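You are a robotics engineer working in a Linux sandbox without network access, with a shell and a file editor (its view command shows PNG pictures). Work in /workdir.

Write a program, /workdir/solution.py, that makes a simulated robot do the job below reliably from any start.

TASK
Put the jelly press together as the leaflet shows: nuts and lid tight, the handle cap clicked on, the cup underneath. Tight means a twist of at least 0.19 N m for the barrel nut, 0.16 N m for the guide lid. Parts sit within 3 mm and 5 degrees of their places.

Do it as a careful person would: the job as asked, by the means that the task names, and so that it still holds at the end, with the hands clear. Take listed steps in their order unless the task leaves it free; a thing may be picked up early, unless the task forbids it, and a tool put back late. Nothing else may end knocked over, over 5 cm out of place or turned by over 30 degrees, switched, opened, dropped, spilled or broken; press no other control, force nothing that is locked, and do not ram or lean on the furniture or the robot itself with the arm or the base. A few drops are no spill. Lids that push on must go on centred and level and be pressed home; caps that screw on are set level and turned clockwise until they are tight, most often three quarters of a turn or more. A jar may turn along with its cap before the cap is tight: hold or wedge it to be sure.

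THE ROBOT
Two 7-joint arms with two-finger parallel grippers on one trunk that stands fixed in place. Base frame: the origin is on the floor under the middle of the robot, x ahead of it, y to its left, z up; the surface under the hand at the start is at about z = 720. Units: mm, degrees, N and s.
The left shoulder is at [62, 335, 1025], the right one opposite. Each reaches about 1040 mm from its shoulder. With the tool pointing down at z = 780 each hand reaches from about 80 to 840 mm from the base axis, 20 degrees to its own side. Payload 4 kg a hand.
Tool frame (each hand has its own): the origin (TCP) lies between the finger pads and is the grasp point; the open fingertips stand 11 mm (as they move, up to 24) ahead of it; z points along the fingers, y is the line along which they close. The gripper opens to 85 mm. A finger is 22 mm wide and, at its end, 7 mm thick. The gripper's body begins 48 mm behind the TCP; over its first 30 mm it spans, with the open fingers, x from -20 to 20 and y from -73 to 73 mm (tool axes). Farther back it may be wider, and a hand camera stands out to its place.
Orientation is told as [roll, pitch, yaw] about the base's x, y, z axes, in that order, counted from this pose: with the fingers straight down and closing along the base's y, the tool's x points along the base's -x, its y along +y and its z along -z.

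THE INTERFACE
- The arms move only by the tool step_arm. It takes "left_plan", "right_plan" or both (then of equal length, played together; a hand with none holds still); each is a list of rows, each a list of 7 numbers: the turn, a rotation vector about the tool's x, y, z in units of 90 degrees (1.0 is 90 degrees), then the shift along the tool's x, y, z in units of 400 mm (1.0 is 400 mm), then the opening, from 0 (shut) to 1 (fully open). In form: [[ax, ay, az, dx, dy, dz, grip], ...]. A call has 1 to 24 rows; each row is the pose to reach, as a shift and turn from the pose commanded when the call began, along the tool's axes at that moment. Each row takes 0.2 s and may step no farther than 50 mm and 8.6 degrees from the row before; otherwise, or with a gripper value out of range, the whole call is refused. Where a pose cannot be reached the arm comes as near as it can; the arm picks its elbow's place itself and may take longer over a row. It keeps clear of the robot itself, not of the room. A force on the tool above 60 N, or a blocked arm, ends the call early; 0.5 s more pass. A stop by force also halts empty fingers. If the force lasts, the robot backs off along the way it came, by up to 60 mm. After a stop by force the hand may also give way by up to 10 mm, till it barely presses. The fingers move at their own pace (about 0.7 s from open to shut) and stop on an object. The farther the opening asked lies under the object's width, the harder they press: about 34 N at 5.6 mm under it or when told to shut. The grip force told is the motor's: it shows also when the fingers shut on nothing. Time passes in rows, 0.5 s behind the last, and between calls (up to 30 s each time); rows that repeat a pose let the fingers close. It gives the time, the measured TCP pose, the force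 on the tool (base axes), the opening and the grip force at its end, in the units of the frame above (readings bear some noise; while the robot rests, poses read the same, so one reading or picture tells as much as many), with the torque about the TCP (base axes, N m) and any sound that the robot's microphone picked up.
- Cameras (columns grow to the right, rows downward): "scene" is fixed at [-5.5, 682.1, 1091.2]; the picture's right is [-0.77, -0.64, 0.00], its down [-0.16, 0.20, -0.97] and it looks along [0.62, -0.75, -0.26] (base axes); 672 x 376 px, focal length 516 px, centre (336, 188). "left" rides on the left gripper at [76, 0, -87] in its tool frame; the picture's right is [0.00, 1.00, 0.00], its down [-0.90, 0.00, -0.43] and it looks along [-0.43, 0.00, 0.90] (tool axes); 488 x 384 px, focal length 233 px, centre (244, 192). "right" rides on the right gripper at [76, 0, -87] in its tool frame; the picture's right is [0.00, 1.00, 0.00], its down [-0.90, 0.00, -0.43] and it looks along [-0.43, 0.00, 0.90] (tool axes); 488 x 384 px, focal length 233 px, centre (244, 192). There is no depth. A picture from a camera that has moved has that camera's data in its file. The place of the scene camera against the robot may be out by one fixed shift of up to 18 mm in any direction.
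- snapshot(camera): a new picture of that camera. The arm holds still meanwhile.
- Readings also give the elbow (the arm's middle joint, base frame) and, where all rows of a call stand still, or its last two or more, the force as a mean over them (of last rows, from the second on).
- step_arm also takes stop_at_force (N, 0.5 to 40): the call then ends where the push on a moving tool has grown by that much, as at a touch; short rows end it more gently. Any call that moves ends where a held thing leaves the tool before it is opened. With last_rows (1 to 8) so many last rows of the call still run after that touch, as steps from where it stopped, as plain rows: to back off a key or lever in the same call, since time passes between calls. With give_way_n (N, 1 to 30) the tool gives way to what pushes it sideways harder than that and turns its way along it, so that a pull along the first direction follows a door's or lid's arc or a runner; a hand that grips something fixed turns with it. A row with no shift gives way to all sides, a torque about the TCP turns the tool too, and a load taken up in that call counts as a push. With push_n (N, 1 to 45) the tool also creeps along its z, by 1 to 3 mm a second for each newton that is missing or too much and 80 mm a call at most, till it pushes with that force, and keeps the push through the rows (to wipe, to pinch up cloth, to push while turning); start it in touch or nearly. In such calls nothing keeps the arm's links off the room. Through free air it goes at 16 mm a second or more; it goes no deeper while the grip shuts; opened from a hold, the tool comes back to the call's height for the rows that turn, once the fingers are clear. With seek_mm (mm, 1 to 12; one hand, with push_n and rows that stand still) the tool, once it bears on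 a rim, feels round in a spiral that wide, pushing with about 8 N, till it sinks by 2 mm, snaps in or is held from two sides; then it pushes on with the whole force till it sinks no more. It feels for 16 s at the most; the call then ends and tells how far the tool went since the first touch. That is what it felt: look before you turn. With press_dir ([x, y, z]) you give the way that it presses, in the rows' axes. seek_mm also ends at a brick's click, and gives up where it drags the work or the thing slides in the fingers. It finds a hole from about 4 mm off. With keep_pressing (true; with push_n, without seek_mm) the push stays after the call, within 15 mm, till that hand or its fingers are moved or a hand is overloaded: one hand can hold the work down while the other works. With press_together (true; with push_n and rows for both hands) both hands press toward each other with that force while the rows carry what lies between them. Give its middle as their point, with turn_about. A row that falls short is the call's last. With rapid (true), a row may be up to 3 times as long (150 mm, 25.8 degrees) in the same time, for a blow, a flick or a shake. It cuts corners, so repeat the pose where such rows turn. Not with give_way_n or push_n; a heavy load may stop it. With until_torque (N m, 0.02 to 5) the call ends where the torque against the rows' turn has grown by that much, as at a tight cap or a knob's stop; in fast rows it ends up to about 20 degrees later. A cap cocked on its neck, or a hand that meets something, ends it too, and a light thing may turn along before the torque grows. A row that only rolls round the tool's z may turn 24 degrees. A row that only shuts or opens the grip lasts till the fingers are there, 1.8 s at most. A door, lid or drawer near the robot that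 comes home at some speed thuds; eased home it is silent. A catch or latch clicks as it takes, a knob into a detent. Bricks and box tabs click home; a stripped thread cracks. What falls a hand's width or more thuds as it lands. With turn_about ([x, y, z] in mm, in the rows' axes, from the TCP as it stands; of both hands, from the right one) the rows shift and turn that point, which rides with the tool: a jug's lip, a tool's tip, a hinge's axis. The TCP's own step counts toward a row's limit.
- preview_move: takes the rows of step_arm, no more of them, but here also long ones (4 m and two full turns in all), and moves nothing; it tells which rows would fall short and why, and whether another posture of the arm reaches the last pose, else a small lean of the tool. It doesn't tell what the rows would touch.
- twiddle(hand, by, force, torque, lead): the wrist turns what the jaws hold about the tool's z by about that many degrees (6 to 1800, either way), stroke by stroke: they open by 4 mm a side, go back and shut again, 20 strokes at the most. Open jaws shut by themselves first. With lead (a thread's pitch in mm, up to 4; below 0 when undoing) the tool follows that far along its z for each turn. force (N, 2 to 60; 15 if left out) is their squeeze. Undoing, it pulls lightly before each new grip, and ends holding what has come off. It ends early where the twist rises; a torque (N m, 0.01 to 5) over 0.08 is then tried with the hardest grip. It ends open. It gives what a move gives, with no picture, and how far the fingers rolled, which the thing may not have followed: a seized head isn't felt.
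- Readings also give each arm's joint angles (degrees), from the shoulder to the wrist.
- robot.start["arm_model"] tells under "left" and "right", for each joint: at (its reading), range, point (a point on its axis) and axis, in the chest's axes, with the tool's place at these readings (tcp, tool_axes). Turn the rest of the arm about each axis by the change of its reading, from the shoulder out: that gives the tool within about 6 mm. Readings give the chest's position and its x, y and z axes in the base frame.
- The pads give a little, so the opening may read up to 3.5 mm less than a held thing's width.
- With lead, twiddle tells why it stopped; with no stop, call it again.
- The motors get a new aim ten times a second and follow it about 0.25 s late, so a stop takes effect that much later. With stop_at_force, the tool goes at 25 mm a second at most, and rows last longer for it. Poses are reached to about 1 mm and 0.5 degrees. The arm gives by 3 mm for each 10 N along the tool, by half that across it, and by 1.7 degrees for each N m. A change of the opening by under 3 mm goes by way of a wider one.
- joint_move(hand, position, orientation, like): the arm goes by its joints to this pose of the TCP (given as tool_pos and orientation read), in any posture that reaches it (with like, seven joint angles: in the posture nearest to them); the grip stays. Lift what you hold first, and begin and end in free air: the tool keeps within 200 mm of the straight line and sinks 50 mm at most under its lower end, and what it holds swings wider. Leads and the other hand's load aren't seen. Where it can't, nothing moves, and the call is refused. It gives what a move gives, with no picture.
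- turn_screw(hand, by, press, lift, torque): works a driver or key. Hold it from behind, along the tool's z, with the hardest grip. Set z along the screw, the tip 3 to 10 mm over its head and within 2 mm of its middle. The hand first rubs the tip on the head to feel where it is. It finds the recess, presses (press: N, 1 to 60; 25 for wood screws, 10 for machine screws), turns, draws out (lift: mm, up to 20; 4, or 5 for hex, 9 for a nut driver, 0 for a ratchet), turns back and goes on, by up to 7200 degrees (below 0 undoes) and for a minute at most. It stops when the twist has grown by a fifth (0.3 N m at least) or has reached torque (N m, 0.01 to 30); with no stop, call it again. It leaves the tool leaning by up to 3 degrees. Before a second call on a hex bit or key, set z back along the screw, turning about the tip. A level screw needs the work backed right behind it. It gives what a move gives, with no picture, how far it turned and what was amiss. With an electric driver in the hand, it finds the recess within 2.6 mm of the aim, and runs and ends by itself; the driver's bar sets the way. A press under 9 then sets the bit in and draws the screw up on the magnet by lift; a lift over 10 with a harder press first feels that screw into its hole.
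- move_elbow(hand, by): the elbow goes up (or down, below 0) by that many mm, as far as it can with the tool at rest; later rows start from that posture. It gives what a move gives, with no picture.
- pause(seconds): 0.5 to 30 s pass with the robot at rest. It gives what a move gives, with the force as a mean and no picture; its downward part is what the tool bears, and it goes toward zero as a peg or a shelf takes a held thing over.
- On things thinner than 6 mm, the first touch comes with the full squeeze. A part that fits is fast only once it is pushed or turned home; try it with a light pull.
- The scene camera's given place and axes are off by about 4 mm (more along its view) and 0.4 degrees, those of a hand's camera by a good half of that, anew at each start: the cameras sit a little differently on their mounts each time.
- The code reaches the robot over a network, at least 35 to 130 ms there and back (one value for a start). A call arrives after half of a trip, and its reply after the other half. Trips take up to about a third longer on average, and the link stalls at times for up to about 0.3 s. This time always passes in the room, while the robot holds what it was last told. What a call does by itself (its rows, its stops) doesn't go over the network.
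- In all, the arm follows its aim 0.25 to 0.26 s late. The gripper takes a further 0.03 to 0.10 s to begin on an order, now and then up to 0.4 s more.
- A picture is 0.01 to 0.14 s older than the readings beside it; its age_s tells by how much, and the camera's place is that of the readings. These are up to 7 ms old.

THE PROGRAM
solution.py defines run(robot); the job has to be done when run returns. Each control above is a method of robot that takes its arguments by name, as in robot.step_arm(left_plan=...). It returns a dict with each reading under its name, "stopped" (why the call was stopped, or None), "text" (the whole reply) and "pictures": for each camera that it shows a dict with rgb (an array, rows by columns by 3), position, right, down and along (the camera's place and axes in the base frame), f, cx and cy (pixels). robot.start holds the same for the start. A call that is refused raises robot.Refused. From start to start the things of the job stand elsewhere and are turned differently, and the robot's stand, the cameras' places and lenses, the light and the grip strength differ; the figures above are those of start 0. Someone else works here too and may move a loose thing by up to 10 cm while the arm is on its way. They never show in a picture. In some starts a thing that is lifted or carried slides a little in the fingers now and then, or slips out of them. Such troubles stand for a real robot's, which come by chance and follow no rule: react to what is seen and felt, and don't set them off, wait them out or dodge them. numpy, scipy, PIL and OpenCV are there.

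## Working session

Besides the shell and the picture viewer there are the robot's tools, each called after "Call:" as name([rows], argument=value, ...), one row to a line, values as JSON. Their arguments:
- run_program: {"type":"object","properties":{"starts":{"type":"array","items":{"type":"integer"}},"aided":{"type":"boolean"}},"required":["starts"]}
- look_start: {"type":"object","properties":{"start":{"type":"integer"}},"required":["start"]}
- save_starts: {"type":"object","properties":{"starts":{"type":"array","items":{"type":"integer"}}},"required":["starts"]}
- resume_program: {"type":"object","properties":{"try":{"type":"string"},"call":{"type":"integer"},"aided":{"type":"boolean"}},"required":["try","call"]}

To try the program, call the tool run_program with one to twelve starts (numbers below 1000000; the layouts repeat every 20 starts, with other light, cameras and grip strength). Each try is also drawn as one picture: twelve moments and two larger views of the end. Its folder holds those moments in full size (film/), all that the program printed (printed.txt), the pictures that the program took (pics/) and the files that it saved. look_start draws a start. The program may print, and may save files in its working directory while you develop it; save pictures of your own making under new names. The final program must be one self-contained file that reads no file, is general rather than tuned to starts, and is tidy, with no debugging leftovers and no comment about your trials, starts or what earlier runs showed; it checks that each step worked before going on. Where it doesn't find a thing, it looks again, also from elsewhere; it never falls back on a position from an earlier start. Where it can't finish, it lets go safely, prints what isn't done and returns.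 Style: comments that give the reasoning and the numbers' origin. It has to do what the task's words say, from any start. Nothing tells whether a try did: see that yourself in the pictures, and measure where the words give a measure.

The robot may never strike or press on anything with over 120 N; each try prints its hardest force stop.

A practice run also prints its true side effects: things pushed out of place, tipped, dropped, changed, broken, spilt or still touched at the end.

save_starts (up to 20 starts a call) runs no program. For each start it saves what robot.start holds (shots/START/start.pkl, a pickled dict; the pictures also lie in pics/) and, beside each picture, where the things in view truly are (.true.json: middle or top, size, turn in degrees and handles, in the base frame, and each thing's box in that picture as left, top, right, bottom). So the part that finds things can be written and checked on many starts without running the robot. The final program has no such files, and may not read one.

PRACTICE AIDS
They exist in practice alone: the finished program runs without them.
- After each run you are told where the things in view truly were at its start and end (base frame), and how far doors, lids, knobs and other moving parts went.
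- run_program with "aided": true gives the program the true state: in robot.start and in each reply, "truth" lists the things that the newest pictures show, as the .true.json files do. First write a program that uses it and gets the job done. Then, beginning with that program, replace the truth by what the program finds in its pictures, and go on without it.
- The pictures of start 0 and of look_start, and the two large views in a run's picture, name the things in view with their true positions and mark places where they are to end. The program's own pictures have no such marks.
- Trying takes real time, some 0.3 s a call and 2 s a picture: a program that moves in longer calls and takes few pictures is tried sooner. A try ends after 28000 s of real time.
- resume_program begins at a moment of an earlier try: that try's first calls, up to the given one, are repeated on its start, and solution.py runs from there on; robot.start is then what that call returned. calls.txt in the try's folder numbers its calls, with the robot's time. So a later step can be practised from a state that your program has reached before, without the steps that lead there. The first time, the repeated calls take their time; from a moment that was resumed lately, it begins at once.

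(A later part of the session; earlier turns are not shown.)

View /workdir/view/scenes0.png

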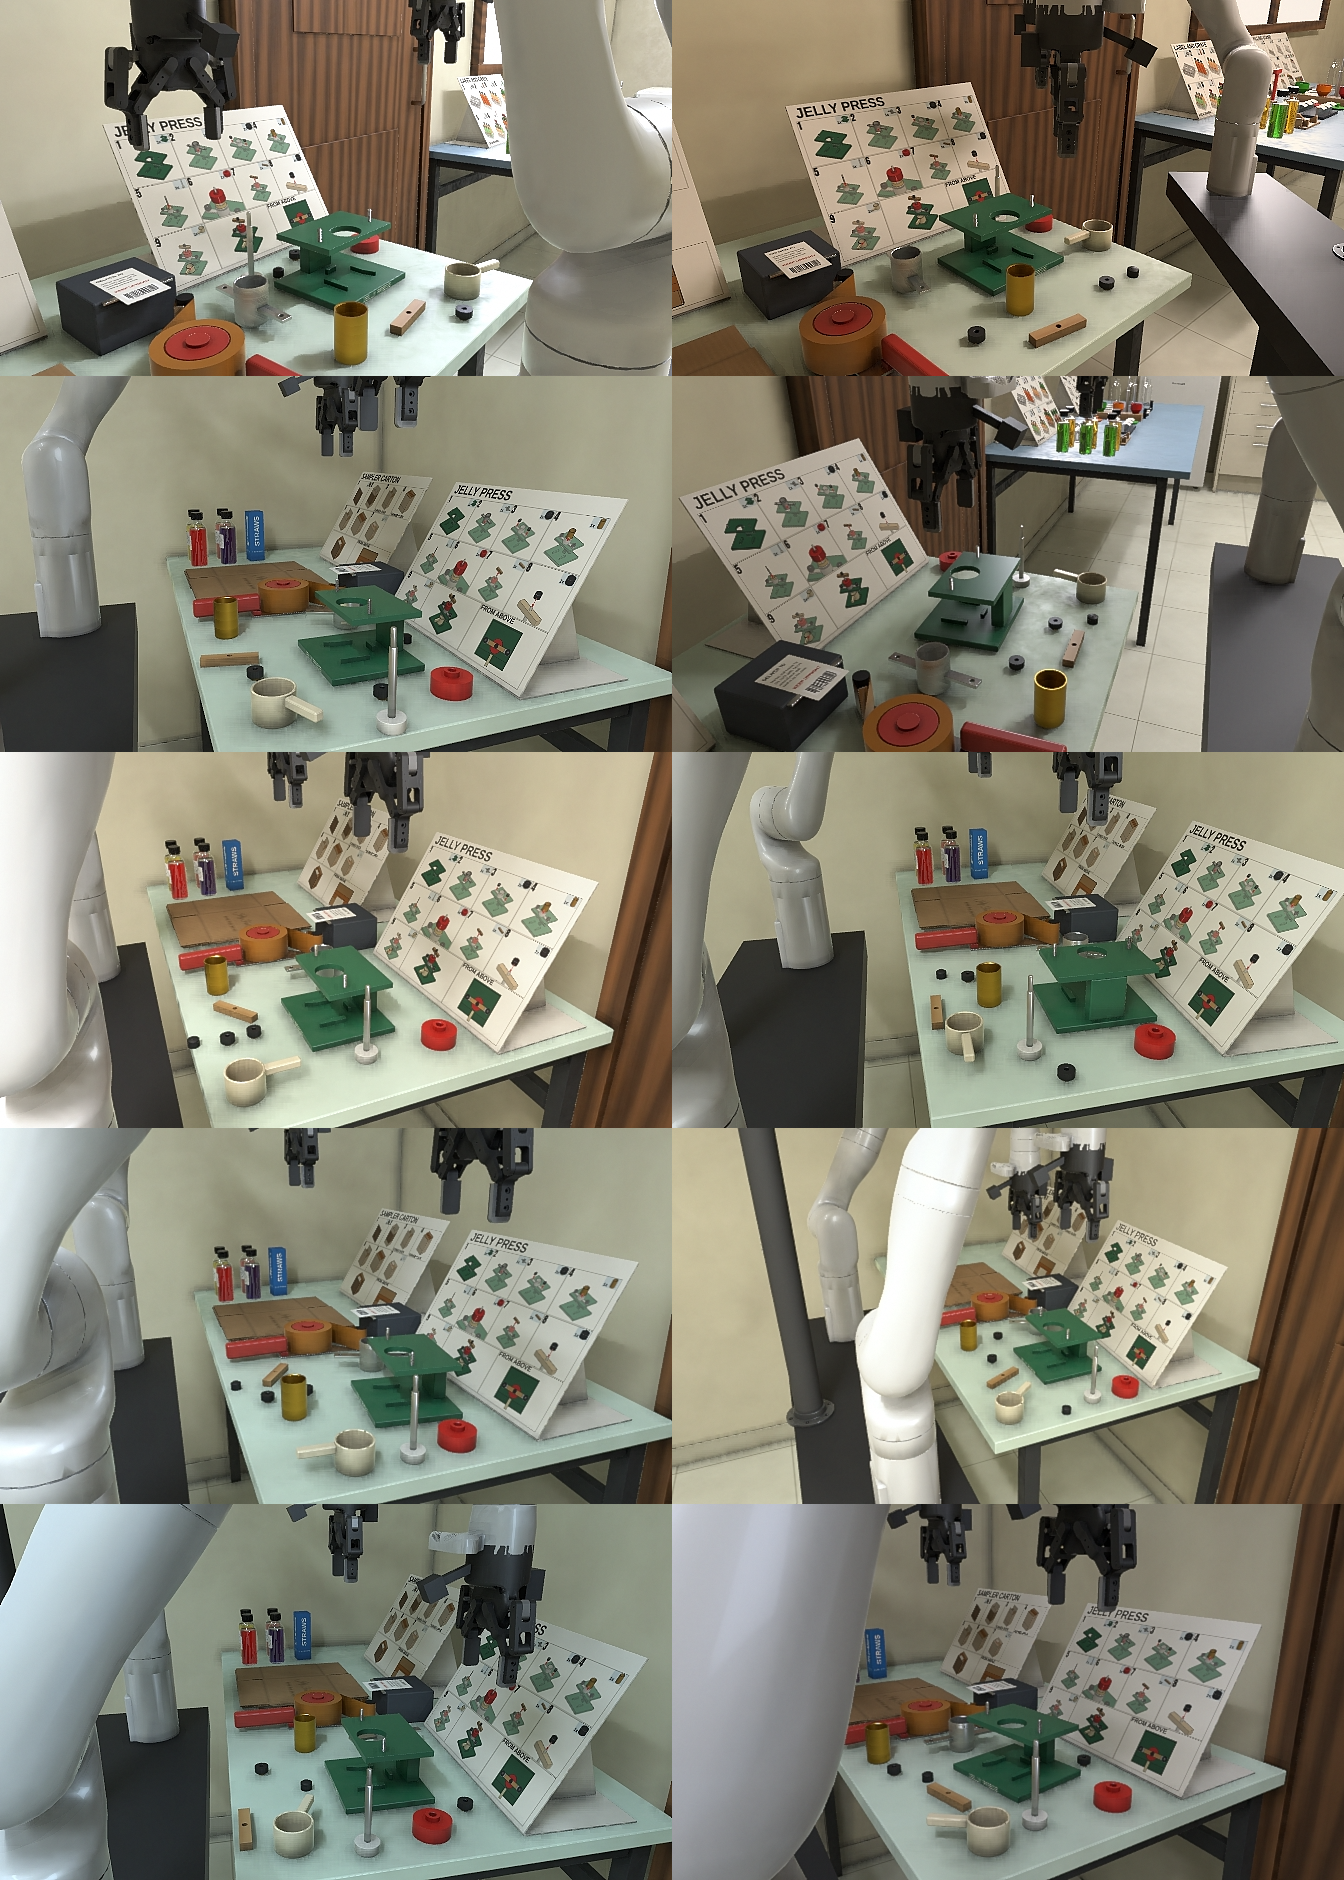

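View /workdir/view/scenes10.png

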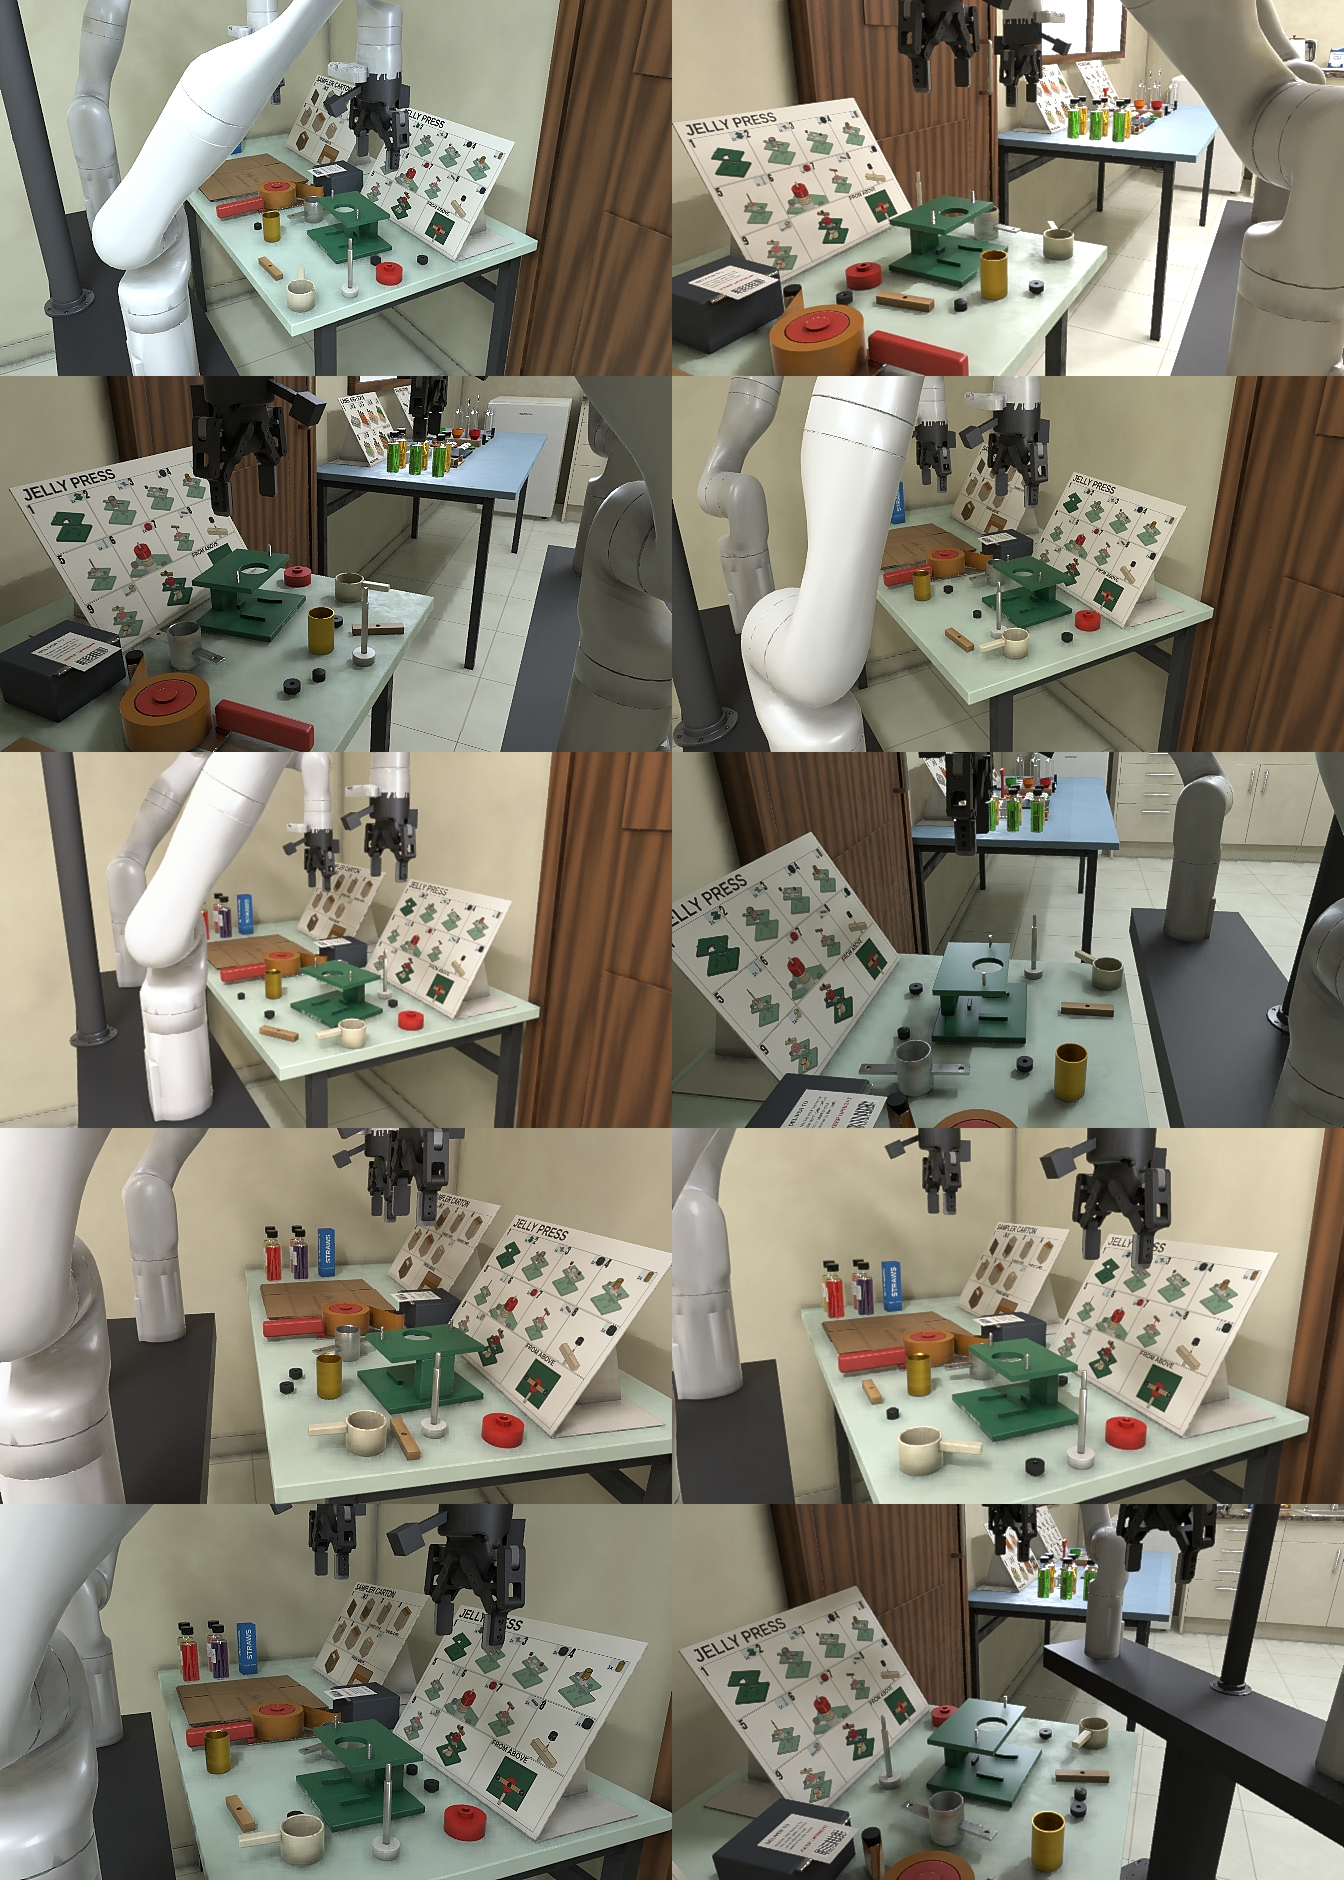

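```bash
cd /workdir; cat > tools/layouts2.py <<'EOF'
import json,pickle,glob
import numpy as np
ab={'press stand':'ST','catch cup':'cup','press barrel':'bar','pierced basket':'bsk','plunger':'plg','handle bar':'hb','barrel nut':'nut','guide lid':'lid','handle cap':'cap','leaflet':'LF','red tape gun':'gun','label feeder':'feed'}
for s in range(20):
    d=pickle.load(open(f'shots/{s}/start.pkl','rb'))
    things={}
    for c in ['scene','left','right']:
        for t in json.load(open(f'shots/{s}/pics/000_{c}.true.json'))['things']:
            things[(t['name'],tuple(t['centre']))]=t
    print(s,' '.join('%s(%d,%d%s)'%(ab[n],c[0],c[1],(',%d'%t['yaw'] if ab[n] in('ST','cup','bar','hb','LF') else '')) for (n,c),t in things.items() if n in ab), set((t['tilt'],t['foot_top_z'][0]) for (n,c),t in things.items() if n in ab))
EOF
python3 tools/layouts2.py
```

```text
0 ST(500,68,-90) cup(318,-54,-17) bar(525,244,-3) bsk(354,228) plg(614,166) hb(345,103,-81) nut(634,40) nut(287,45) lid(565,-86) cap(605,113) gun(422,373) feed(651,376) {(0, 720.0)}
1 ST(578,13,-135) cup(419,-51,130) bar(728,92,-57) bsk(543,153) plg(594,-163) hb(488,215,-145) nut(602,234) nut(402,87) lid(508,-150) cap(351,44) LF(775,-170,-135) gun(739,284) {(0, 720.0)}
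2 ST(498,74,-89) cup(339,-88,26) bar(541,232,-21) bsk(318,258) plg(453,-137) hb(302,128,-11) nut(477,-62) nut(328,59) lid(576,-77) cap(607,114) gun(421,373) LF(747,74,-91) feed(651,376) {(0, 720.0)}
3 ST(568,15,94) cup(411,-147,78) bar(547,200,-5) bsk(366,208) plg(531,-146) hb(372,44,-88) nut(420,-13) nut(445,119) lid(698,-171) cap(362,-54) gun(471,323) feed(701,326) {(0, 720.0)}
4 ST(450,18,-90) cup(282,-120,91) bar(489,183,177) bsk(278,202) plg(449,-110) hb(289,99,-53) nut(257,14) nut(302,18) lid(579,-114) cap(205,31) gun(372,323) feed(601,326) LF(733,27,-89) {(0, 720.0)}
5 ST(544,57,179) cup(314,-35,-4) bar(575,223,-27) bsk(378,113) plg(404,-54) hb(284,91,-94) nut(355,202) nut(437,-120) lid(588,-83) cap(308,229) gun(422,373) {(0, 720.0)}
6 ST(539,11,-97) cup(360,-147,-94) bar(548,176,-19) bsk(345,26) plg(473,-158) hb(351,193,-125) nut(387,98) nut(314,94) lid(554,-142) cap(269,167) gun(421,323) feed(651,326) {(0, 720.0)}
7 ST(500,18,-90) cup(330,-124,126) bar(534,182,154) bsk(334,170) plg(494,-154) hb(351,-7,25) nut(360,79) nut(419,185) lid(576,-155) cap(420,-172) gun(421,323) feed(651,326) LF(738,31,-93) {(0, 720.0)}
8 ST(450,68,-90) cup(296,-53,153) bar(514,214,6) bsk(353,238) plg(384,-107) hb(218,-26,-92) nut(259,152) nut(566,-39) lid(489,-87) cap(329,81) LF(719,81,-92) gun(372,373) feed(601,376) {(0, 720.0)}
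9 ST(504,135,-79) cup(334,-18,-128) bar(474,290,0) bsk(316,317) plg(436,-23) hb(361,106,-76) nut(630,103) nut(320,242) lid(573,-34) cap(361,190) gun(421,423) feed(651,426) LF(769,128,-90) {(0, 720.0)}
10 ST(561,-25,-93) cup(358,-179,154) bar(548,135,5) bsk(407,88) plg(450,-219) hb(343,-52,-87) nut(656,-197) nut(562,-148) lid(554,-210) cap(398,161) gun(471,273) feed(701,276) {(0, 720.0)}
11 ST(584,99,-90) cup(436,-40,33) bar(588,-42,-6) bsk(454,175) plg(733,-15) hb(558,267,9) nut(397,139) nut(644,304) lid(668,234) cap(477,238) gun(522,423) feed(751,426) {(0, 720.0)}
12 ST(638,119,-83) cup(479,-29,-86) bar(645,295,-9) bsk(470,170) plg(392,175) hb(404,80,29) nut(455,295) nut(480,91) lid(635,-50) cap(435,248) gun(522,423) feed(751,426) {(0, 720.0)}
13 ST(628,129,-88) cup(469,-30,-90) bar(641,297,1) bsk(435,310) plg(503,49) hb(416,65,95) nut(504,304) nut(616,-48) lid(700,-15) cap(505,150) gun(522,423) feed(751,426) {(0, 720.0)}
14 ST(468,-52,-77) cup(395,-223,-89) bar(564,123,17) bsk(368,107) plg(622,-24) hb(297,-123,125) nut(312,-21) nut(604,-92) lid(580,-203) cap(290,133) gun(421,273) feed(651,276) LF(781,-16,-91) {(0, 720.0)}
15 ST(454,3,-85) cup(257,-144,46) bar(519,189,6) bsk(304,177) plg(378,-140) hb(276,-22,0) nut(369,139) nut(588,-50) lid(523,-141) cap(571,81) gun(371,323) feed(601,326) LF(756,37,-91) {(0, 720.0)}
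16 ST(518,22,-173) cup(358,-136,-92) bar(428,182,-159) bsk(363,30) plg(491,-122) hb(441,-138,89) nut(293,50) nut(315,105) lid(585,-154) cap(396,-67) gun(422,323) feed(651,326) LF(748,37,-90) {(0, 720.0)}
17 ST(500,68,-90) cup(338,-46,52) bar(522,246,1) bsk(387,216) plg(507,-115) hb(308,240,90) nut(636,137) nut(441,-111) lid(602,-89) cap(319,133) gun(421,373) feed(651,376) LF(783,82,-93) {(0, 720.0)}
18 ST(450,-32,-90) cup(296,-143,-95) bar(477,135,18) bsk(263,153) plg(425,-184) hb(265,-22,-84) nut(572,-56) nut(336,-74) lid(554,-174) cap(576,14) LF(719,-28,-90) gun(371,273) feed(601,276) {(0, 720.0)}
19 ST(576,17,-138) cup(375,35,118) bar(699,139,-56) bsk(601,252) plg(736,-27) hb(444,115,149) nut(422,-37) nut(506,191) lid(570,-196) cap(477,155) LF(796,-184,-136) {(0, 720.0)}
```

```bash
cd /workdir; cat > lib0.py <<'EOF'
import numpy as np, math, json
from scipy.spatial.transform import Rotation as Rot, Slerp
R0 = np.diag([-1.0, 1.0, -1.0])
def ori2R(o): return Rot.from_euler('xyz', o, degrees=True).as_matrix() @ R0
def R2ori(R): return Rot.from_matrix(R @ R0.T).as_euler('xyz', degrees=True)
class Arm:
    def __init__(s, robot, side):
        s.robot, s.side = robot, side
        s.r = robot.start
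        s.p = np.array(s.r[side+'_tool_pos'], float); s.R = ori2R(s.r[side+'_orientation'])
        s.g = min(1.0, s.r[side+'_gripper_width']/85)
    def sync(s, r):
        s.r = r; s.p = np.array(r[s.side+'_tool_pos'], float); s.R = ori2R(r[s.side+'_orientation'])
    def row(s, p, R, g):
        rv = Rot.from_matrix(s.R.T @ R).as_rotvec(degrees=True)/90
        d = s.R.T @ (np.asarray(p)-s.p)/400
        return [float(v) for v in (*rv, *d, g)]
    def move(s, p=None, R=None, g=None, step=40, rstep=8, hold=0, **kw):
        p = s.p if p is None else np.asarray(p, float); R = s.R if R is None else R; g = s.g if g is None else g
        rv = Rot.from_matrix(s.R.T @ R).as_rotvec(degrees=True)
        n = max(1, math.ceil(max(np.linalg.norm(p-s.p)/step, np.linalg.norm(rv)/rstep)))
        P = [(s.p+(p-s.p)*(i+1)/n, s.R @ Rot.from_rotvec(rv*(i+1)/n, degrees=True).as_matrix()) for i in range(n)]
        P += [P[-1]]*hold
        while P:
            c, P = P[:20], P[20:]
            r = s.robot.step_arm(**{s.side+'_plan': [s.row(a, b, g) for a, b in c]}, **kw)
            s.r = r; s.g = g
            if r['stopped']:
                print('stopped', r['stopped']); s.sync(r); return r
            s.p, s.R = c[-1]
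        return r
    def meas(s): return np.array(s.r[s.side+'_tool_pos']), s.r[s.side+'_orientation']
    def snap(s): return s.robot.snapshot(camera=s.side)['pictures'][s.side]
CAM = np.array([76., 0, -87])
EOF
cat > explore1.py <<'EOF'
def run(robot):
    L = Arm(robot, 'left'); A = Arm(robot, 'right')
    r = L.move([400, 450, 1100])
    print(r['text']); print(r.keys(), r['pictures'].keys())
    # leaflet of start 2: lower edge x~651,z 720, top z 985
    for (x, z, pitch, dist) in [(770, 925, -35, 150), (725, 845, -30, 155), (680, 765, -5, 175)]:
        R = ori2R([0, pitch, 0])
        along = R @ np.array([-0.43, 0, 0.9025])
        for y in [230, 125, 20, -85]:
            cam = np.array([x, y, z]) - along*dist
            p = cam - R @ CAM
            A.move(p, R, g=1)
            print(A.meas(), p, A.r['right_joint angles'])
            A.snap()
        A.move(A.p + [-50, 0, 60])
EOF
cat lib0.py explore1.py > solution.py
```

```text
(no output)
```

Call:
run_program(starts=[2])

```text
start 2: the program ran to its end; ended at 30 s after 28 calls; force stops 0; side effects: none; picture: runs/002_start2/film.png
truly, at the start (base frame, mm): press stand middle [498.0, 74.0, 779.0], turned -89.0 degrees; catch cup middle [339.0, -88.0, 741.0], turned 26.0 degrees; press barrel middle [541.0, 232.0, 750.0], turned -21.0 degrees; pierced basket middle [318.0, 258.0, 753.0], turned 74.0 degrees; plunger middle [453.0, -137.0, 784.0], turned 152.0 degrees; handle bar middle [302.0, 128.0, 727.0], turned -11.0 degrees; barrel nut middle [477.0, -62.0, 728.0], turned 126.0 degrees; barrel nut middle [328.0, 59.0, 728.0], turned -113.0 degrees; guide lid middle [576.0, -77.0, 736.0], turned -104.0 degrees; handle cap middle [607.0, 114.0, 728.0], turned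 149.0 degrees; address label middle [618.0, 376.0, 795.0], turned -90.0 degrees; red tape gun middle [421.0, 373.0, 749.0], turned 2.0 degrees; leaflet middle [747.0, 74.0, 853.0], turned -91.0 degrees; label feeder middle [651.0, 376.0, 757.0], turned -90.0 degrees
truly, at the end (base frame, mm): press stand middle [498.0, 74.0, 779.0], turned -89.0 degrees; catch cup middle [339.0, -88.0, 741.0], turned 26.0 degrees; press barrel middle [541.0, 232.0, 750.0], turned -21.0 degrees; pierced basket middle [318.0, 258.0, 753.0], turned 74.0 degrees; plunger middle [453.0, -137.0, 784.0], turned 152.0 degrees; handle bar middle [302.0, 128.0, 727.0], turned -11.0 degrees; barrel nut middle [477.0, -62.0, 728.0], turned 126.0 degrees; barrel nut middle [328.0, 59.0, 728.0], turned -113.0 degrees; guide lid middle [576.0, -77.0, 736.0], turned -104.0 degrees; handle cap middle [607.0, 114.0, 728.0], turned 149.0 degrees; leaflet middle [747.0, 74.0, 853.0], turned -91.0 degrees; red tape gun middle [421.0, 373.0, 749.0], turned 2.0 degrees; address label middle [618.0, 376.0, 795.0], turned -90.0 degrees; brown carton right wall middle [447.0, 546.0, 724.0], turned to 2.0 degrees (shut 90.0, open 0.0); brown carton back wall middle [447.0, 576.0, 731.0], turned to 178.0 degrees (shut 90.0, open 0.0); brown carton right bottom flap middle [325.0, 546.0, 724.0], turned to -0.0 degrees (shut 90.0, open 0.0)
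truly, parts that move: brown carton right wall turns from 90 (shut) to 0 (open) degrees: 2 at the start, 2 to 2 on the way, 2 at the end; brown carton back wall turns from 90 (shut) to 0 (open) degrees: 178 at the start, 178 to 178 on the way, 178 at the end; brown carton right bottom flap turns from 90 (shut) to 0 (open) degrees: -0 at the start, -0 to -0 on the way, -0 at the end; brown carton back bottom flap turns from 90 (shut) to 0 (open) degrees: 0 at the start, 0 to 0 on the way, 0 at the end

right_wrist_force: [-0.3, -0.5, 0.7]
right_wrist_torque: [0.0, -0.02, 0.02]
right_gripper_width: 85.3
right_grasp_force: 0.1
right_joint angles: [5.1, 19.4, -32.7, 79.6, 10.4, 84.0, 142.7]
right_elbow: [196.5, -321.5, 1422.3]
left joints allow a turn about the tool's z of: [40.0, -360.0]
chest position: [0.1, 0.1, 1024.8]
chest axes: [[1.0, 0.0001, 0.0], [-0.0001, 1.0, 0.0], [0.0, 0.0, 1.0]]
dict_keys(['stopped', 'text', 'time', 'left_tool_pos', 'left_orientation', 'left_wrist_force', 'left_wrist_torque', 'left_gripper_width', 'left_grasp_force', 'left_joint angles', 'left_elbow', 'right_tool_pos', 'right_orientation', 'right_wrist_force', 'right_wrist_torque', 'right_gripper_width', 'right_grasp_force', 'right_joint angles', 'right_elbow', "left joints allow a turn about the tool's z of", 'chest position', 'chest axes', 'pictures']) dict_keys([])
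(array([699. , 169.8, 988.7]), [0.1, -29.6, 0.1]) [751.6734884  230.         971.22260916] [45.4, 71.0, -18.2, 2.0, 38.8, 85.8, 136.4]
(array([699.1,  65.7, 987.8]), [0.3, -29.6, 0.1]) [751.6734884  125.         971.22260916] [31.7, 49.9, -19.3, 49.6, 38.3, 62.8, 126.5]
(array([699.3, -37.4, 987.8]), [0.3, -29.6, 0.2]) [751.6734884   20.         971.22260916] [20.3, 41.1, -20.9, 67.4, 37.5, 52.5, 129.1]
(array([ 699.8, -143.5,  987.3]), [0.3, -29.6, 0.1]) [751.6734884  -85.         971.22260916] [7.2, 35.5, -23.4, 78.7, 35.6, 44.8, 136.3]
(array([648.6, 170.8, 919.4]), [0.2, -24.6, -0.1]) [706.65358753 230.         895.47691854] [42.1, 62.0, -20.5, 34.4, 38.7, 71.2, 122.1]
(array([647.6,  66.9, 917.4]), [0.1, -24.6, -0.1]) [706.65358753 125.         895.47691854] [31.4, 49.6, -21.0, 61.9, 39.3, 57.0, 119.0]
(array([647.7, -39.2, 916.4]), [0.2, -24.7, -0.1]) [706.65358753  20.         895.47691854] [20.0, 41.6, -21.9, 78.8, 39.7, 46.8, 121.7]
(array([ 647.6, -144. ,  916.9]), [0.2, -24.7, -0.1]) [706.65358753 -85.         895.47691854] [7.0, 36.4, -24.0, 89.6, 39.1, 39.3, 128.9]
(array([607.3, 145.4, 871. ]), [0.2, -1.6, -0.1]) [674.56453552 230.         835.7329282 ] [40.4, 76.3, -25.0, 4.9, 25.5, 97.9, 137.5]
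(array([608. ,  40.3, 870.3]), [0.5, -1.7, -0.1]) [674.56453552 125.         835.7329282 ] [26.1, 58.0, -23.2, 48.3, 20.9, 75.1, 136.0]
(array([607.2, -63.8, 869. ]), [0.5, -1.7, 0.0]) [674.56453552  20.         835.7329282 ] [14.6, 50.5, -24.7, 65.5, 21.1, 66.3, 140.9]
(array([ 608.4, -168.6,  868.9]), [0.3, -1.6, -0.1]) [674.56453552 -85.         835.7329282 ] [2.8, 46.2, -26.0, 75.2, 21.4, 61.7, 148.5]
```

```bash
cd /workdir; ls runs/002_start2 runs/002_start2/pics; cat runs/002_start2/calls.txt | head -30; head -c 1500 runs/002_start2/printed.txt; python3 -c "
from PIL import Image
import glob
fs=sorted(glob.glob('runs/002_start2/pics/*right.png'))
print(fs)
fs=fs[-12:]
W=Image.new('RGB',(488*4,384*3))
for i,f in enumerate(fs):
    W.paste(Image.open(f).rotate(180),((i%4)*488,(i//4)*384))
W.save('view/leaf.png')
"
```

```text
runs/002_start2:
calls.txt
film
film.png
pics
printed.txt
solution.py

runs/002_start2/pics:
000_left.json
000_left.png
000_right.json
000_right.png
000_scene.json
000_scene.png
004_right.json
004_right.png
006_right.json
006_right.png
008_right.json
008_right.png
010_right.json
010_right.png
014_right.json
014_right.png
017_right.json
017_right.png
019_right.json
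019_right.png
021_right.json
021_right.png
025_right.json
025_right.png
027_right.json
027_right.png
029_right.json
029_right.png
031_right.json
031_right.png
1 2.3 s step_arm
2 5.5 s step_arm
3 5.6 s snapshot
4 7.2 s step_arm
5 7.3 s snapshot
6 8.5 s step_arm
7 8.6 s snapshot
8 9.8 s step_arm
9 9.8 s snapshot
10 10.8 s step_arm
11 14.0 s step_arm
12 14.1 s snapshot
13 16.0 s step_arm
14 16.1 s snapshot
15 17.5 s step_arm
16 17.5 s snapshot
17 18.9 s step_arm
18 18.9 s snapshot
19 20.1 s step_arm
20 24.1 s step_arm
21 24.2 s snapshot
22 25.8 s step_arm
23 25.8 s snapshot
24 27.0 s step_arm
25 27.1 s snapshot
26 29.1 s step_arm
27 29.1 s snapshot
28 30.3 s step_arm
time: 2.3
left_tool_pos: [401.0, 450.5, 1099.8]
left_orientation: [-0.1, -0.2, 0.0]
left_wrist_force: [-0.4, 0.4, 0.3]
left_wrist_torque: [0.03, 0.0, -0.02]
left_gripper_width: 85.3
left_grasp_force: 0.0
left_joint angles: [-75.9, 22.3, -80.5, 88.0, 21.9, 88.0, 175.5]
left_elbow: [86.3, 483.0, 1418.1]
right_tool_pos: [441.4, -129.1, 1081.5]
right_orientation: [0.0, 0.0, 0.0]
right_wrist_force: [-0.3, -0.5, 0.7]
right_wrist_torque: [0.0, -0.02, 0.02]
right_gripper_width: 85.3
right_grasp_force: 0.1
right_joint angles: [5.1, 19.4, -32.7, 79.6, 10.4, 84.0, 142.7]
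right_elbow: [196.5, -321.5, 1422.3]
left joints allow a turn about the tool's z of: [40.0, -360.0]
chest position: [0.1, 0.1, 1024.8]
chest axes: [[1.0, 0.0001, 0.0], [-0.0001, 1.0, 0.0], [0.0, 0.0, 1.0]]
dict_keys(['stopped', 'text', 'time', 'left_tool_pos', 'left_orientation', 'left_wrist_force', 'left_wrist_torque', 'left_gripper_width', 'left_grasp_force', 'left_joint angles', 'left_elbow', 'right_tool_pos', 'right_orientation', 'right_wrist_force', 'right_wrist_torque', 'right_gripper_width', 'right_grasp_force', 'right_joint angles', 'right_elbow', "left joints allow a turn about the tool's z of", 'chest position', 'chest axes', 'pictures']) dict_keys([])
(array([699. , 169.8, 988.7]), [0.1, -29.6, 0.1]) [751.6734884  230.         971.22260916] [45.4, 71.0, -18.2, 2.0, 38.8, 85.8, 136.4]
(array([699.1,  65.7, 987.8]), [0.3, -29.6, 0.1]) [751.6734884  125.         971.22260916] [31.7, 49.9, -19.3, 49.6, 38.3, 62.8['runs/002_start2/pics/000_right.png', 'runs/002_start2/pics/004_right.png', 'runs/002_start2/pics/006_right.png', 'runs/002_start2/pics/008_right.png', 'runs/002_start2/pics/010_right.png', 'runs/002_start2/pics/014_right.png', 'runs/002_start2/pics/017_right.png', 'runs/002_start2/pics/019_right.png', 'runs/002_start2/pics/021_right.png', 'runs/002_start2/pics/025_right.png', 'runs/002_start2/pics/027_right.png', 'runs/002_start2/pics/029_right.png', 'runs/002_start2/pics/031_right.png']
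```

View /workdir/view/leaf.png

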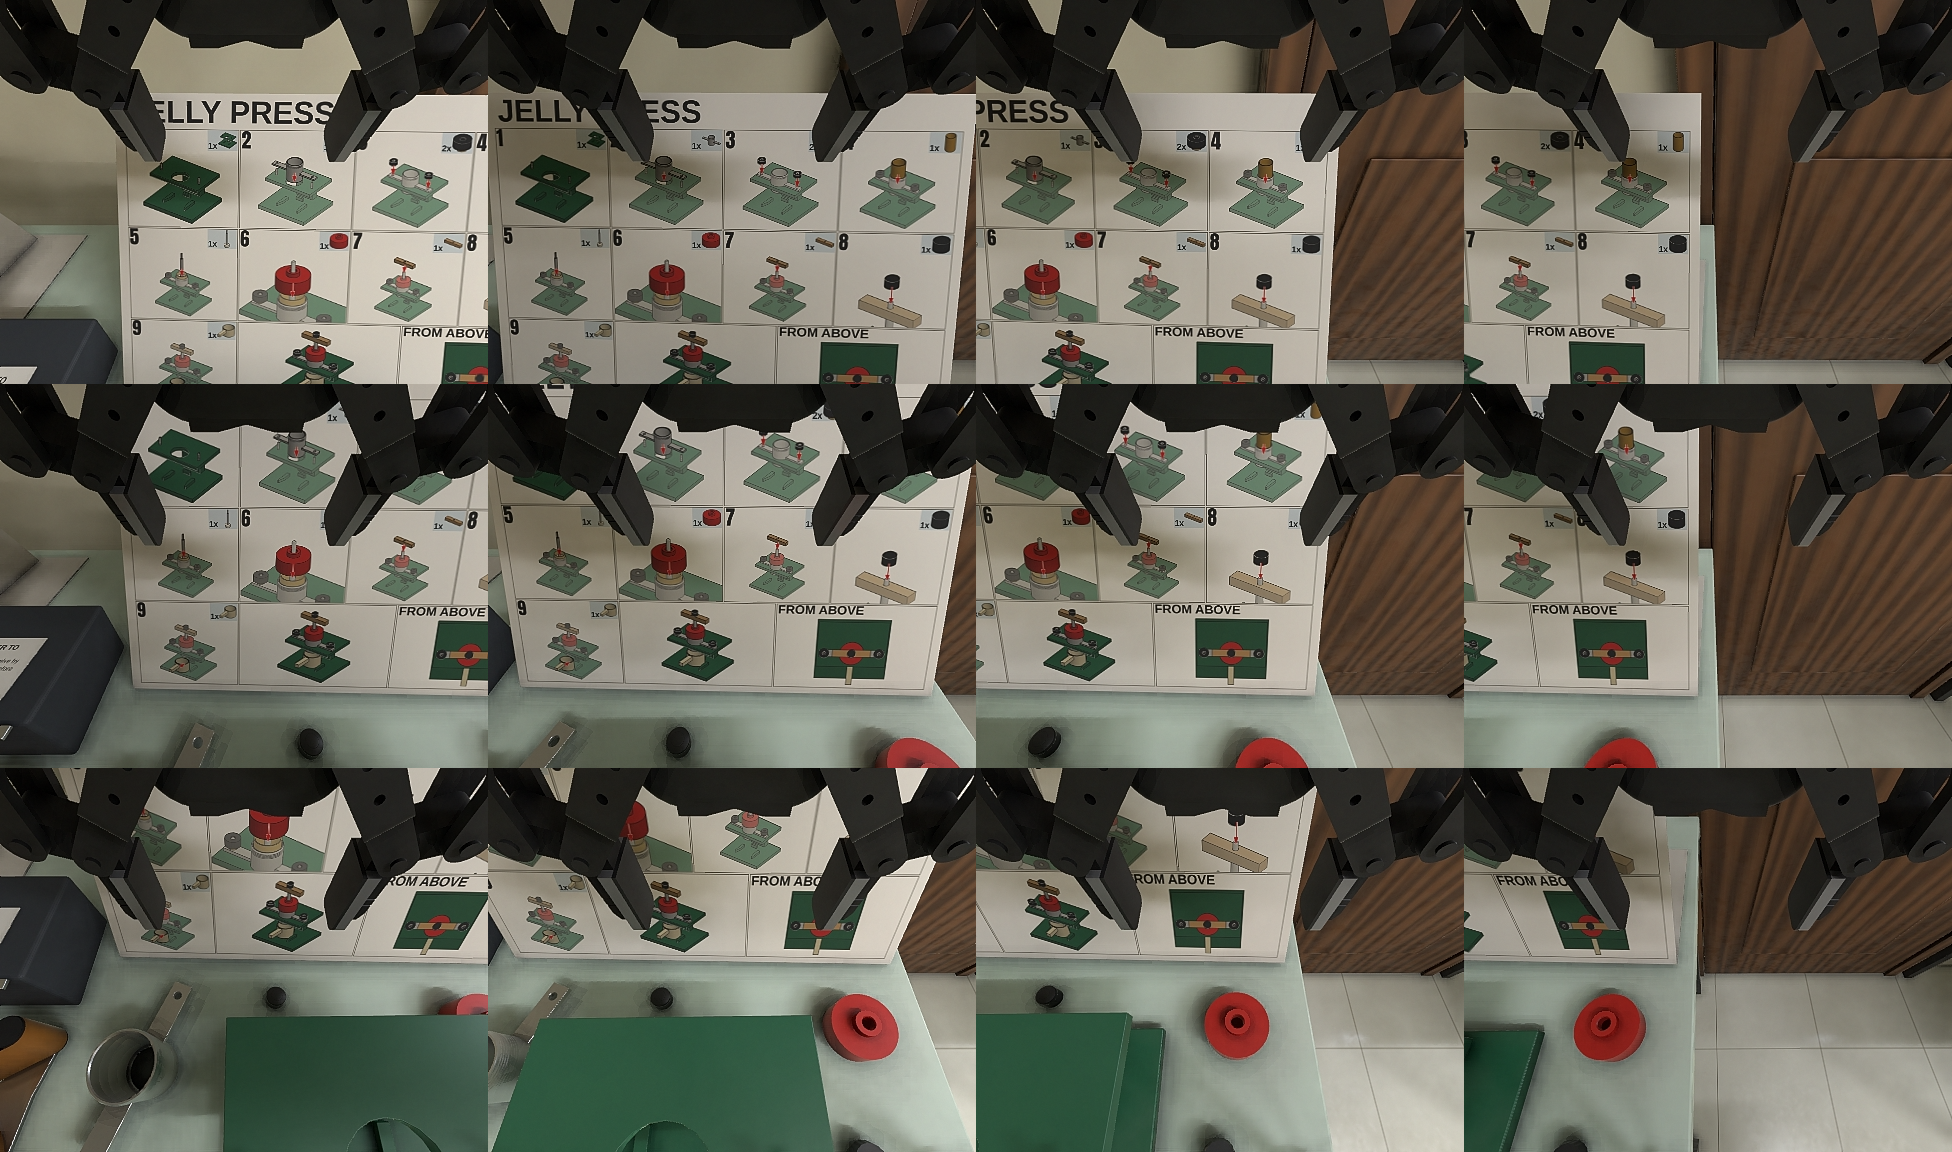

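```bash
cd /workdir; cat > explore2.py <<'EOF'
def look(A, tgt, dist, pitch, yaw, g=1, tag=''):
    R = ori2R([0, pitch, yaw])
    along = R @ np.array([-0.43, 0, 0.9025])
    # put target a bit above the picture's centre (away from the fingers)
    down = R @ np.array([-0.9025, 0, -0.43])
    d = along - 0.12*down
    cam = np.array(tgt) - d/np.linalg.norm(d)*dist
    p = cam - R @ CAM
    A.move(p, R, g=g)
    m = A.meas()
    if np.linalg.norm(m[0]-p) > 4: print('short', tag, m, p); A.sync(A.r)
    A.snap()
    print(tag, np.round(p), A.r['time'])
def up(A, z=1000):
    A.move([A.p[0], A.p[1], max(z, A.p[2])])
def run(robot):
    L = Arm(robot, 'left'); A = Arm(robot, 'right')
    r = L.move([400, 450, 1100])
    # leaflet
    n=0
    for (x, z, pitch, dist, ys) in [(776, 925, -35, 150, [120, 20, -85]), (722, 845, -35, 150, [120,20,-85]), (684, 765, -15, 150, [80,-60])]:
        for y in ys:
            look(A, [x,y,z], dist, pitch, 0, tag='leaf')
        A.move(A.p + [-50, 0, 60])
    up(A)
    look(A, [576,-77,740], 150, 15, 0, tag='lid top')
    look(A, [576,-77,740], 150, -10, 60, tag='lid side')
    up(A)
    look(A, [453,-137,790], 190, -35, 60, tag='plunger side')
    look(A, [453,-137,835], 145, -45, 60, tag='plunger tip')
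    up(A)
    look(A, [339,-88,750], 170, 20, 0, tag='cup top')
    look(A, [339,-88,745], 170, -25, 90, tag='cup side')
    up(A)
    look(A, [328,59,730], 145, 20, 0, tag='nut top')
    look(A, [328,59,730], 145, -25, 0, tag='nut side')
    look(A, [302,128,730], 145, 20, 0, tag='bar top')
    look(A, [302,128,730], 150, -25, 60, tag='bar side')
    up(A)
    look(A, [470,74,830], 200, 20, 0, tag='stand top')
    look(A, [460,74,800], 230, -15, 0, tag='stand obl')
    look(A, [460,74,770], 230, -35, 0, tag='stand front')
    look(A, [470,14,830], 145, -30, 0, tag='stud')
    up(A)
    A.move([400,-300,1100], ori2R([0,0,0]))
    L.move([400,300,1000])
    look(L, [318,258,770], 160, 22, 0, tag='basket top')
    look(L, [318,258,760], 160, -25, 0, tag='basket side')
    up(L)
    look(L, [541,232,765], 170, 22, 0, tag='barrel top')
    look(L, [541,232,755], 170, -15, -60, tag='barrel side')
    up(L)
    look(L, [498,74,780], 270, -20, -90, tag='stand side')
    up(L)
EOF
cat lib0.py explore2.py > solution.py
```

```text
(no output)
```

Call:
run_program(starts=[2])

```text
start 2: the program ran to its end; ended at 82 s after 69 calls; force stops 0; side effects: none; picture: runs/003_start2/film.png
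truly, at the start (base frame, mm): press stand middle [498.0, 74.0, 779.0], turned -89.0 degrees; catch cup middle [339.0, -88.0, 741.0], turned 26.0 degrees; press barrel middle [541.0, 232.0, 750.0], turned -21.0 degrees; pierced basket middle [318.0, 258.0, 753.0], turned 74.0 degrees; plunger middle [453.0, -137.0, 784.0], turned 152.0 degrees; handle bar middle [302.0, 128.0, 727.0], turned -11.0 degrees; barrel nut middle [477.0, -62.0, 728.0], turned 126.0 degrees; barrel nut middle [328.0, 59.0, 728.0], turned -113.0 degrees; guide lid middle [576.0, -77.0, 736.0], turned -104.0 degrees; handle cap middle [607.0, 114.0, 728.0], turned 149.0 degrees; address label middle [618.0, 376.0, 795.0], turned -90.0 degrees; red tape gun middle [421.0, 373.0, 749.0], turned 2.0 degrees; leaflet middle [747.0, 74.0, 853.0], turned -91.0 degrees; label feeder middle [651.0, 376.0, 757.0], turned -90.0 degrees
truly, at the end (base frame, mm): press stand middle [498.0, 74.0, 779.0], turned -89.0 degrees; catch cup middle [339.0, -88.0, 741.0], turned 26.0 degrees; press barrel middle [541.0, 232.0, 750.0], turned -21.0 degrees; pierced basket middle [318.0, 258.0, 753.0], turned 74.0 degrees; plunger middle [453.0, -137.0, 784.0], turned 152.0 degrees; handle bar middle [302.0, 128.0, 727.0], turned -11.0 degrees; barrel nut middle [477.0, -62.0, 728.0], turned 126.0 degrees; barrel nut middle [328.0, 59.0, 728.0], turned -113.0 degrees; guide lid middle [576.0, -77.0, 736.0], turned -104.0 degrees; handle cap middle [607.0, 114.0, 728.0], turned 149.0 degrees; address label middle [618.0, 376.0, 795.0], turned -90.0 degrees; red tape gun middle [421.0, 373.0, 749.0], turned 2.0 degrees; leaflet middle [756.0, 74.0, 853.0], turned -91.0 degrees; label feeder middle [651.0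, 376.0, 757.0], turned -90.0 degrees
truly, parts that move: brown carton right wall turns from 90 (shut) to 0 (open) degrees: 2 at the start, 2 to 2 on the way, 2 at the end; brown carton back wall turns from 90 (shut) to 0 (open) degrees: 178 at the start, 178 to 178 on the way, 178 at the end; brown carton right bottom flap turns from 90 (shut) to 0 (open) degrees: -0 at the start, -0 to -0 on the way, -0 at the end; brown carton back bottom flap turns from 90 (shut) to 0 (open) degrees: 0 at the start, 0 to 0 on the way, 0 at the end; brown carton back top flap turns from 90 (shut) to 0 (open) degrees: 0 at the start, 0 to 0 on the way, 0 at the end
leaf [767. 120. 986.] 5.3
leaf [767.  20. 986.] 6.7
leaf [767. -85. 986.] 8.7
leaf [713. 120. 906.] 12.4
leaf [713.  20. 906.] 13.9
leaf [713. -85. 906.] 15.9
leaf [697.  80. 826.] 18.9
leaf [697. -60. 826.] 20.5
lid top [617. -77. 786.] 25.5
lid side [585. -61. 799.] 27.9
plunger side [ 433. -172.  875.] 31.8
plunger tip [ 446. -150.  892.] 32.8
cup top [385. -88. 812.] 36.9
cup side [ 339. -100.  821.] 40.1
nut top [373.  59. 767.] 45.0
nut side [334.  59. 788.] 47.0
bar top [347. 128. 767.] 48.9
bar side [303. 130. 792.] 51.5
stand top [516.  74. 922.] 56.4
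stand obl [429.  74. 927.] 58.4
stand front [387.  74. 879.] 59.6
stud [470.  14. 888.] 60.9
basket top [365. 258. 821.] 67.9
short basket side (array([327.6, 258. , 827. ]), [0.1, -12.3, -0.3]) [313.2415553  258.         829.07434638]
basket side [313. 258. 829.] 69.8
barrel top [589. 232. 826.] 75.3
barrel side [542. 230. 832.] 78.6
short stand side (array([523.1, 197.2, 973.8]), [-0.4, -17.1, -71.1]) [498.         141.39620728 935.15406441]
stand side [498. 141. 935.] 81.4
```

```bash
cd /workdir; cat > tools/mont.py <<'EOF'
import sys,glob
from PIL import Image, ImageDraw
# usage: mont.py out cols scale crop(l,t,r,b or -) rot files...
out,cols,sc,crop,rot=sys.argv[1],int(sys.argv[2]),float(sys.argv[3]),sys.argv[4],int(sys.argv[5])
fs=sys.argv[6:]
ims=[]
for f in fs:
    im=Image.open(f).convert('RGB')
    if crop!='-': im=im.crop(tuple(int(v) for v in crop.split(',')))
    if rot: im=im.rotate(180)
    im=im.resize((int(im.width*sc),int(im.height*sc)),Image.LANCZOS)
    ImageDraw.Draw(im).text((3,3),f.split('/')[-1],fill=(255,255,0))
    ims.append(im)
w=max(i.width for i in ims);h=max(i.height for i in ims)
W=Image.new('RGB',(w*cols,h*((len(ims)+cols-1)//cols)))
for i,im in enumerate(ims): W.paste(im,((i%cols)*w,(i//cols)*h))
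W.save(out)
EOF
fs=($(ls runs/003_start2/pics/*.png | grep -v 000_)); echo ${fs[@]##*/}; python3 tools/mont.py view/a.png 2 2 0,0,488,240 1 ${fs[0]} ${fs[2]} ${fs[3]} ${fs[5]} ${fs[6]} ${fs[7]};  python3 tools/mont.py view/b.png 5 1.5 124,40,364,280 1 ${fs[@]:8:10} ${fs[@]:22:4}
```

```text
004_right.png 006_right.png 008_right.png 012_right.png 014_right.png 017_right.png 020_right.png 022_right.png 027_right.png 030_right.png 033_right.png 035_right.png 039_right.png 042_right.png 045_right.png 048_right.png 050_right.png 052_right.png 056_right.png 058_right.png 061_right.png 063_right.png 069_left.png 071_left.png 075_left.png 078_left.png 081_left.png
```

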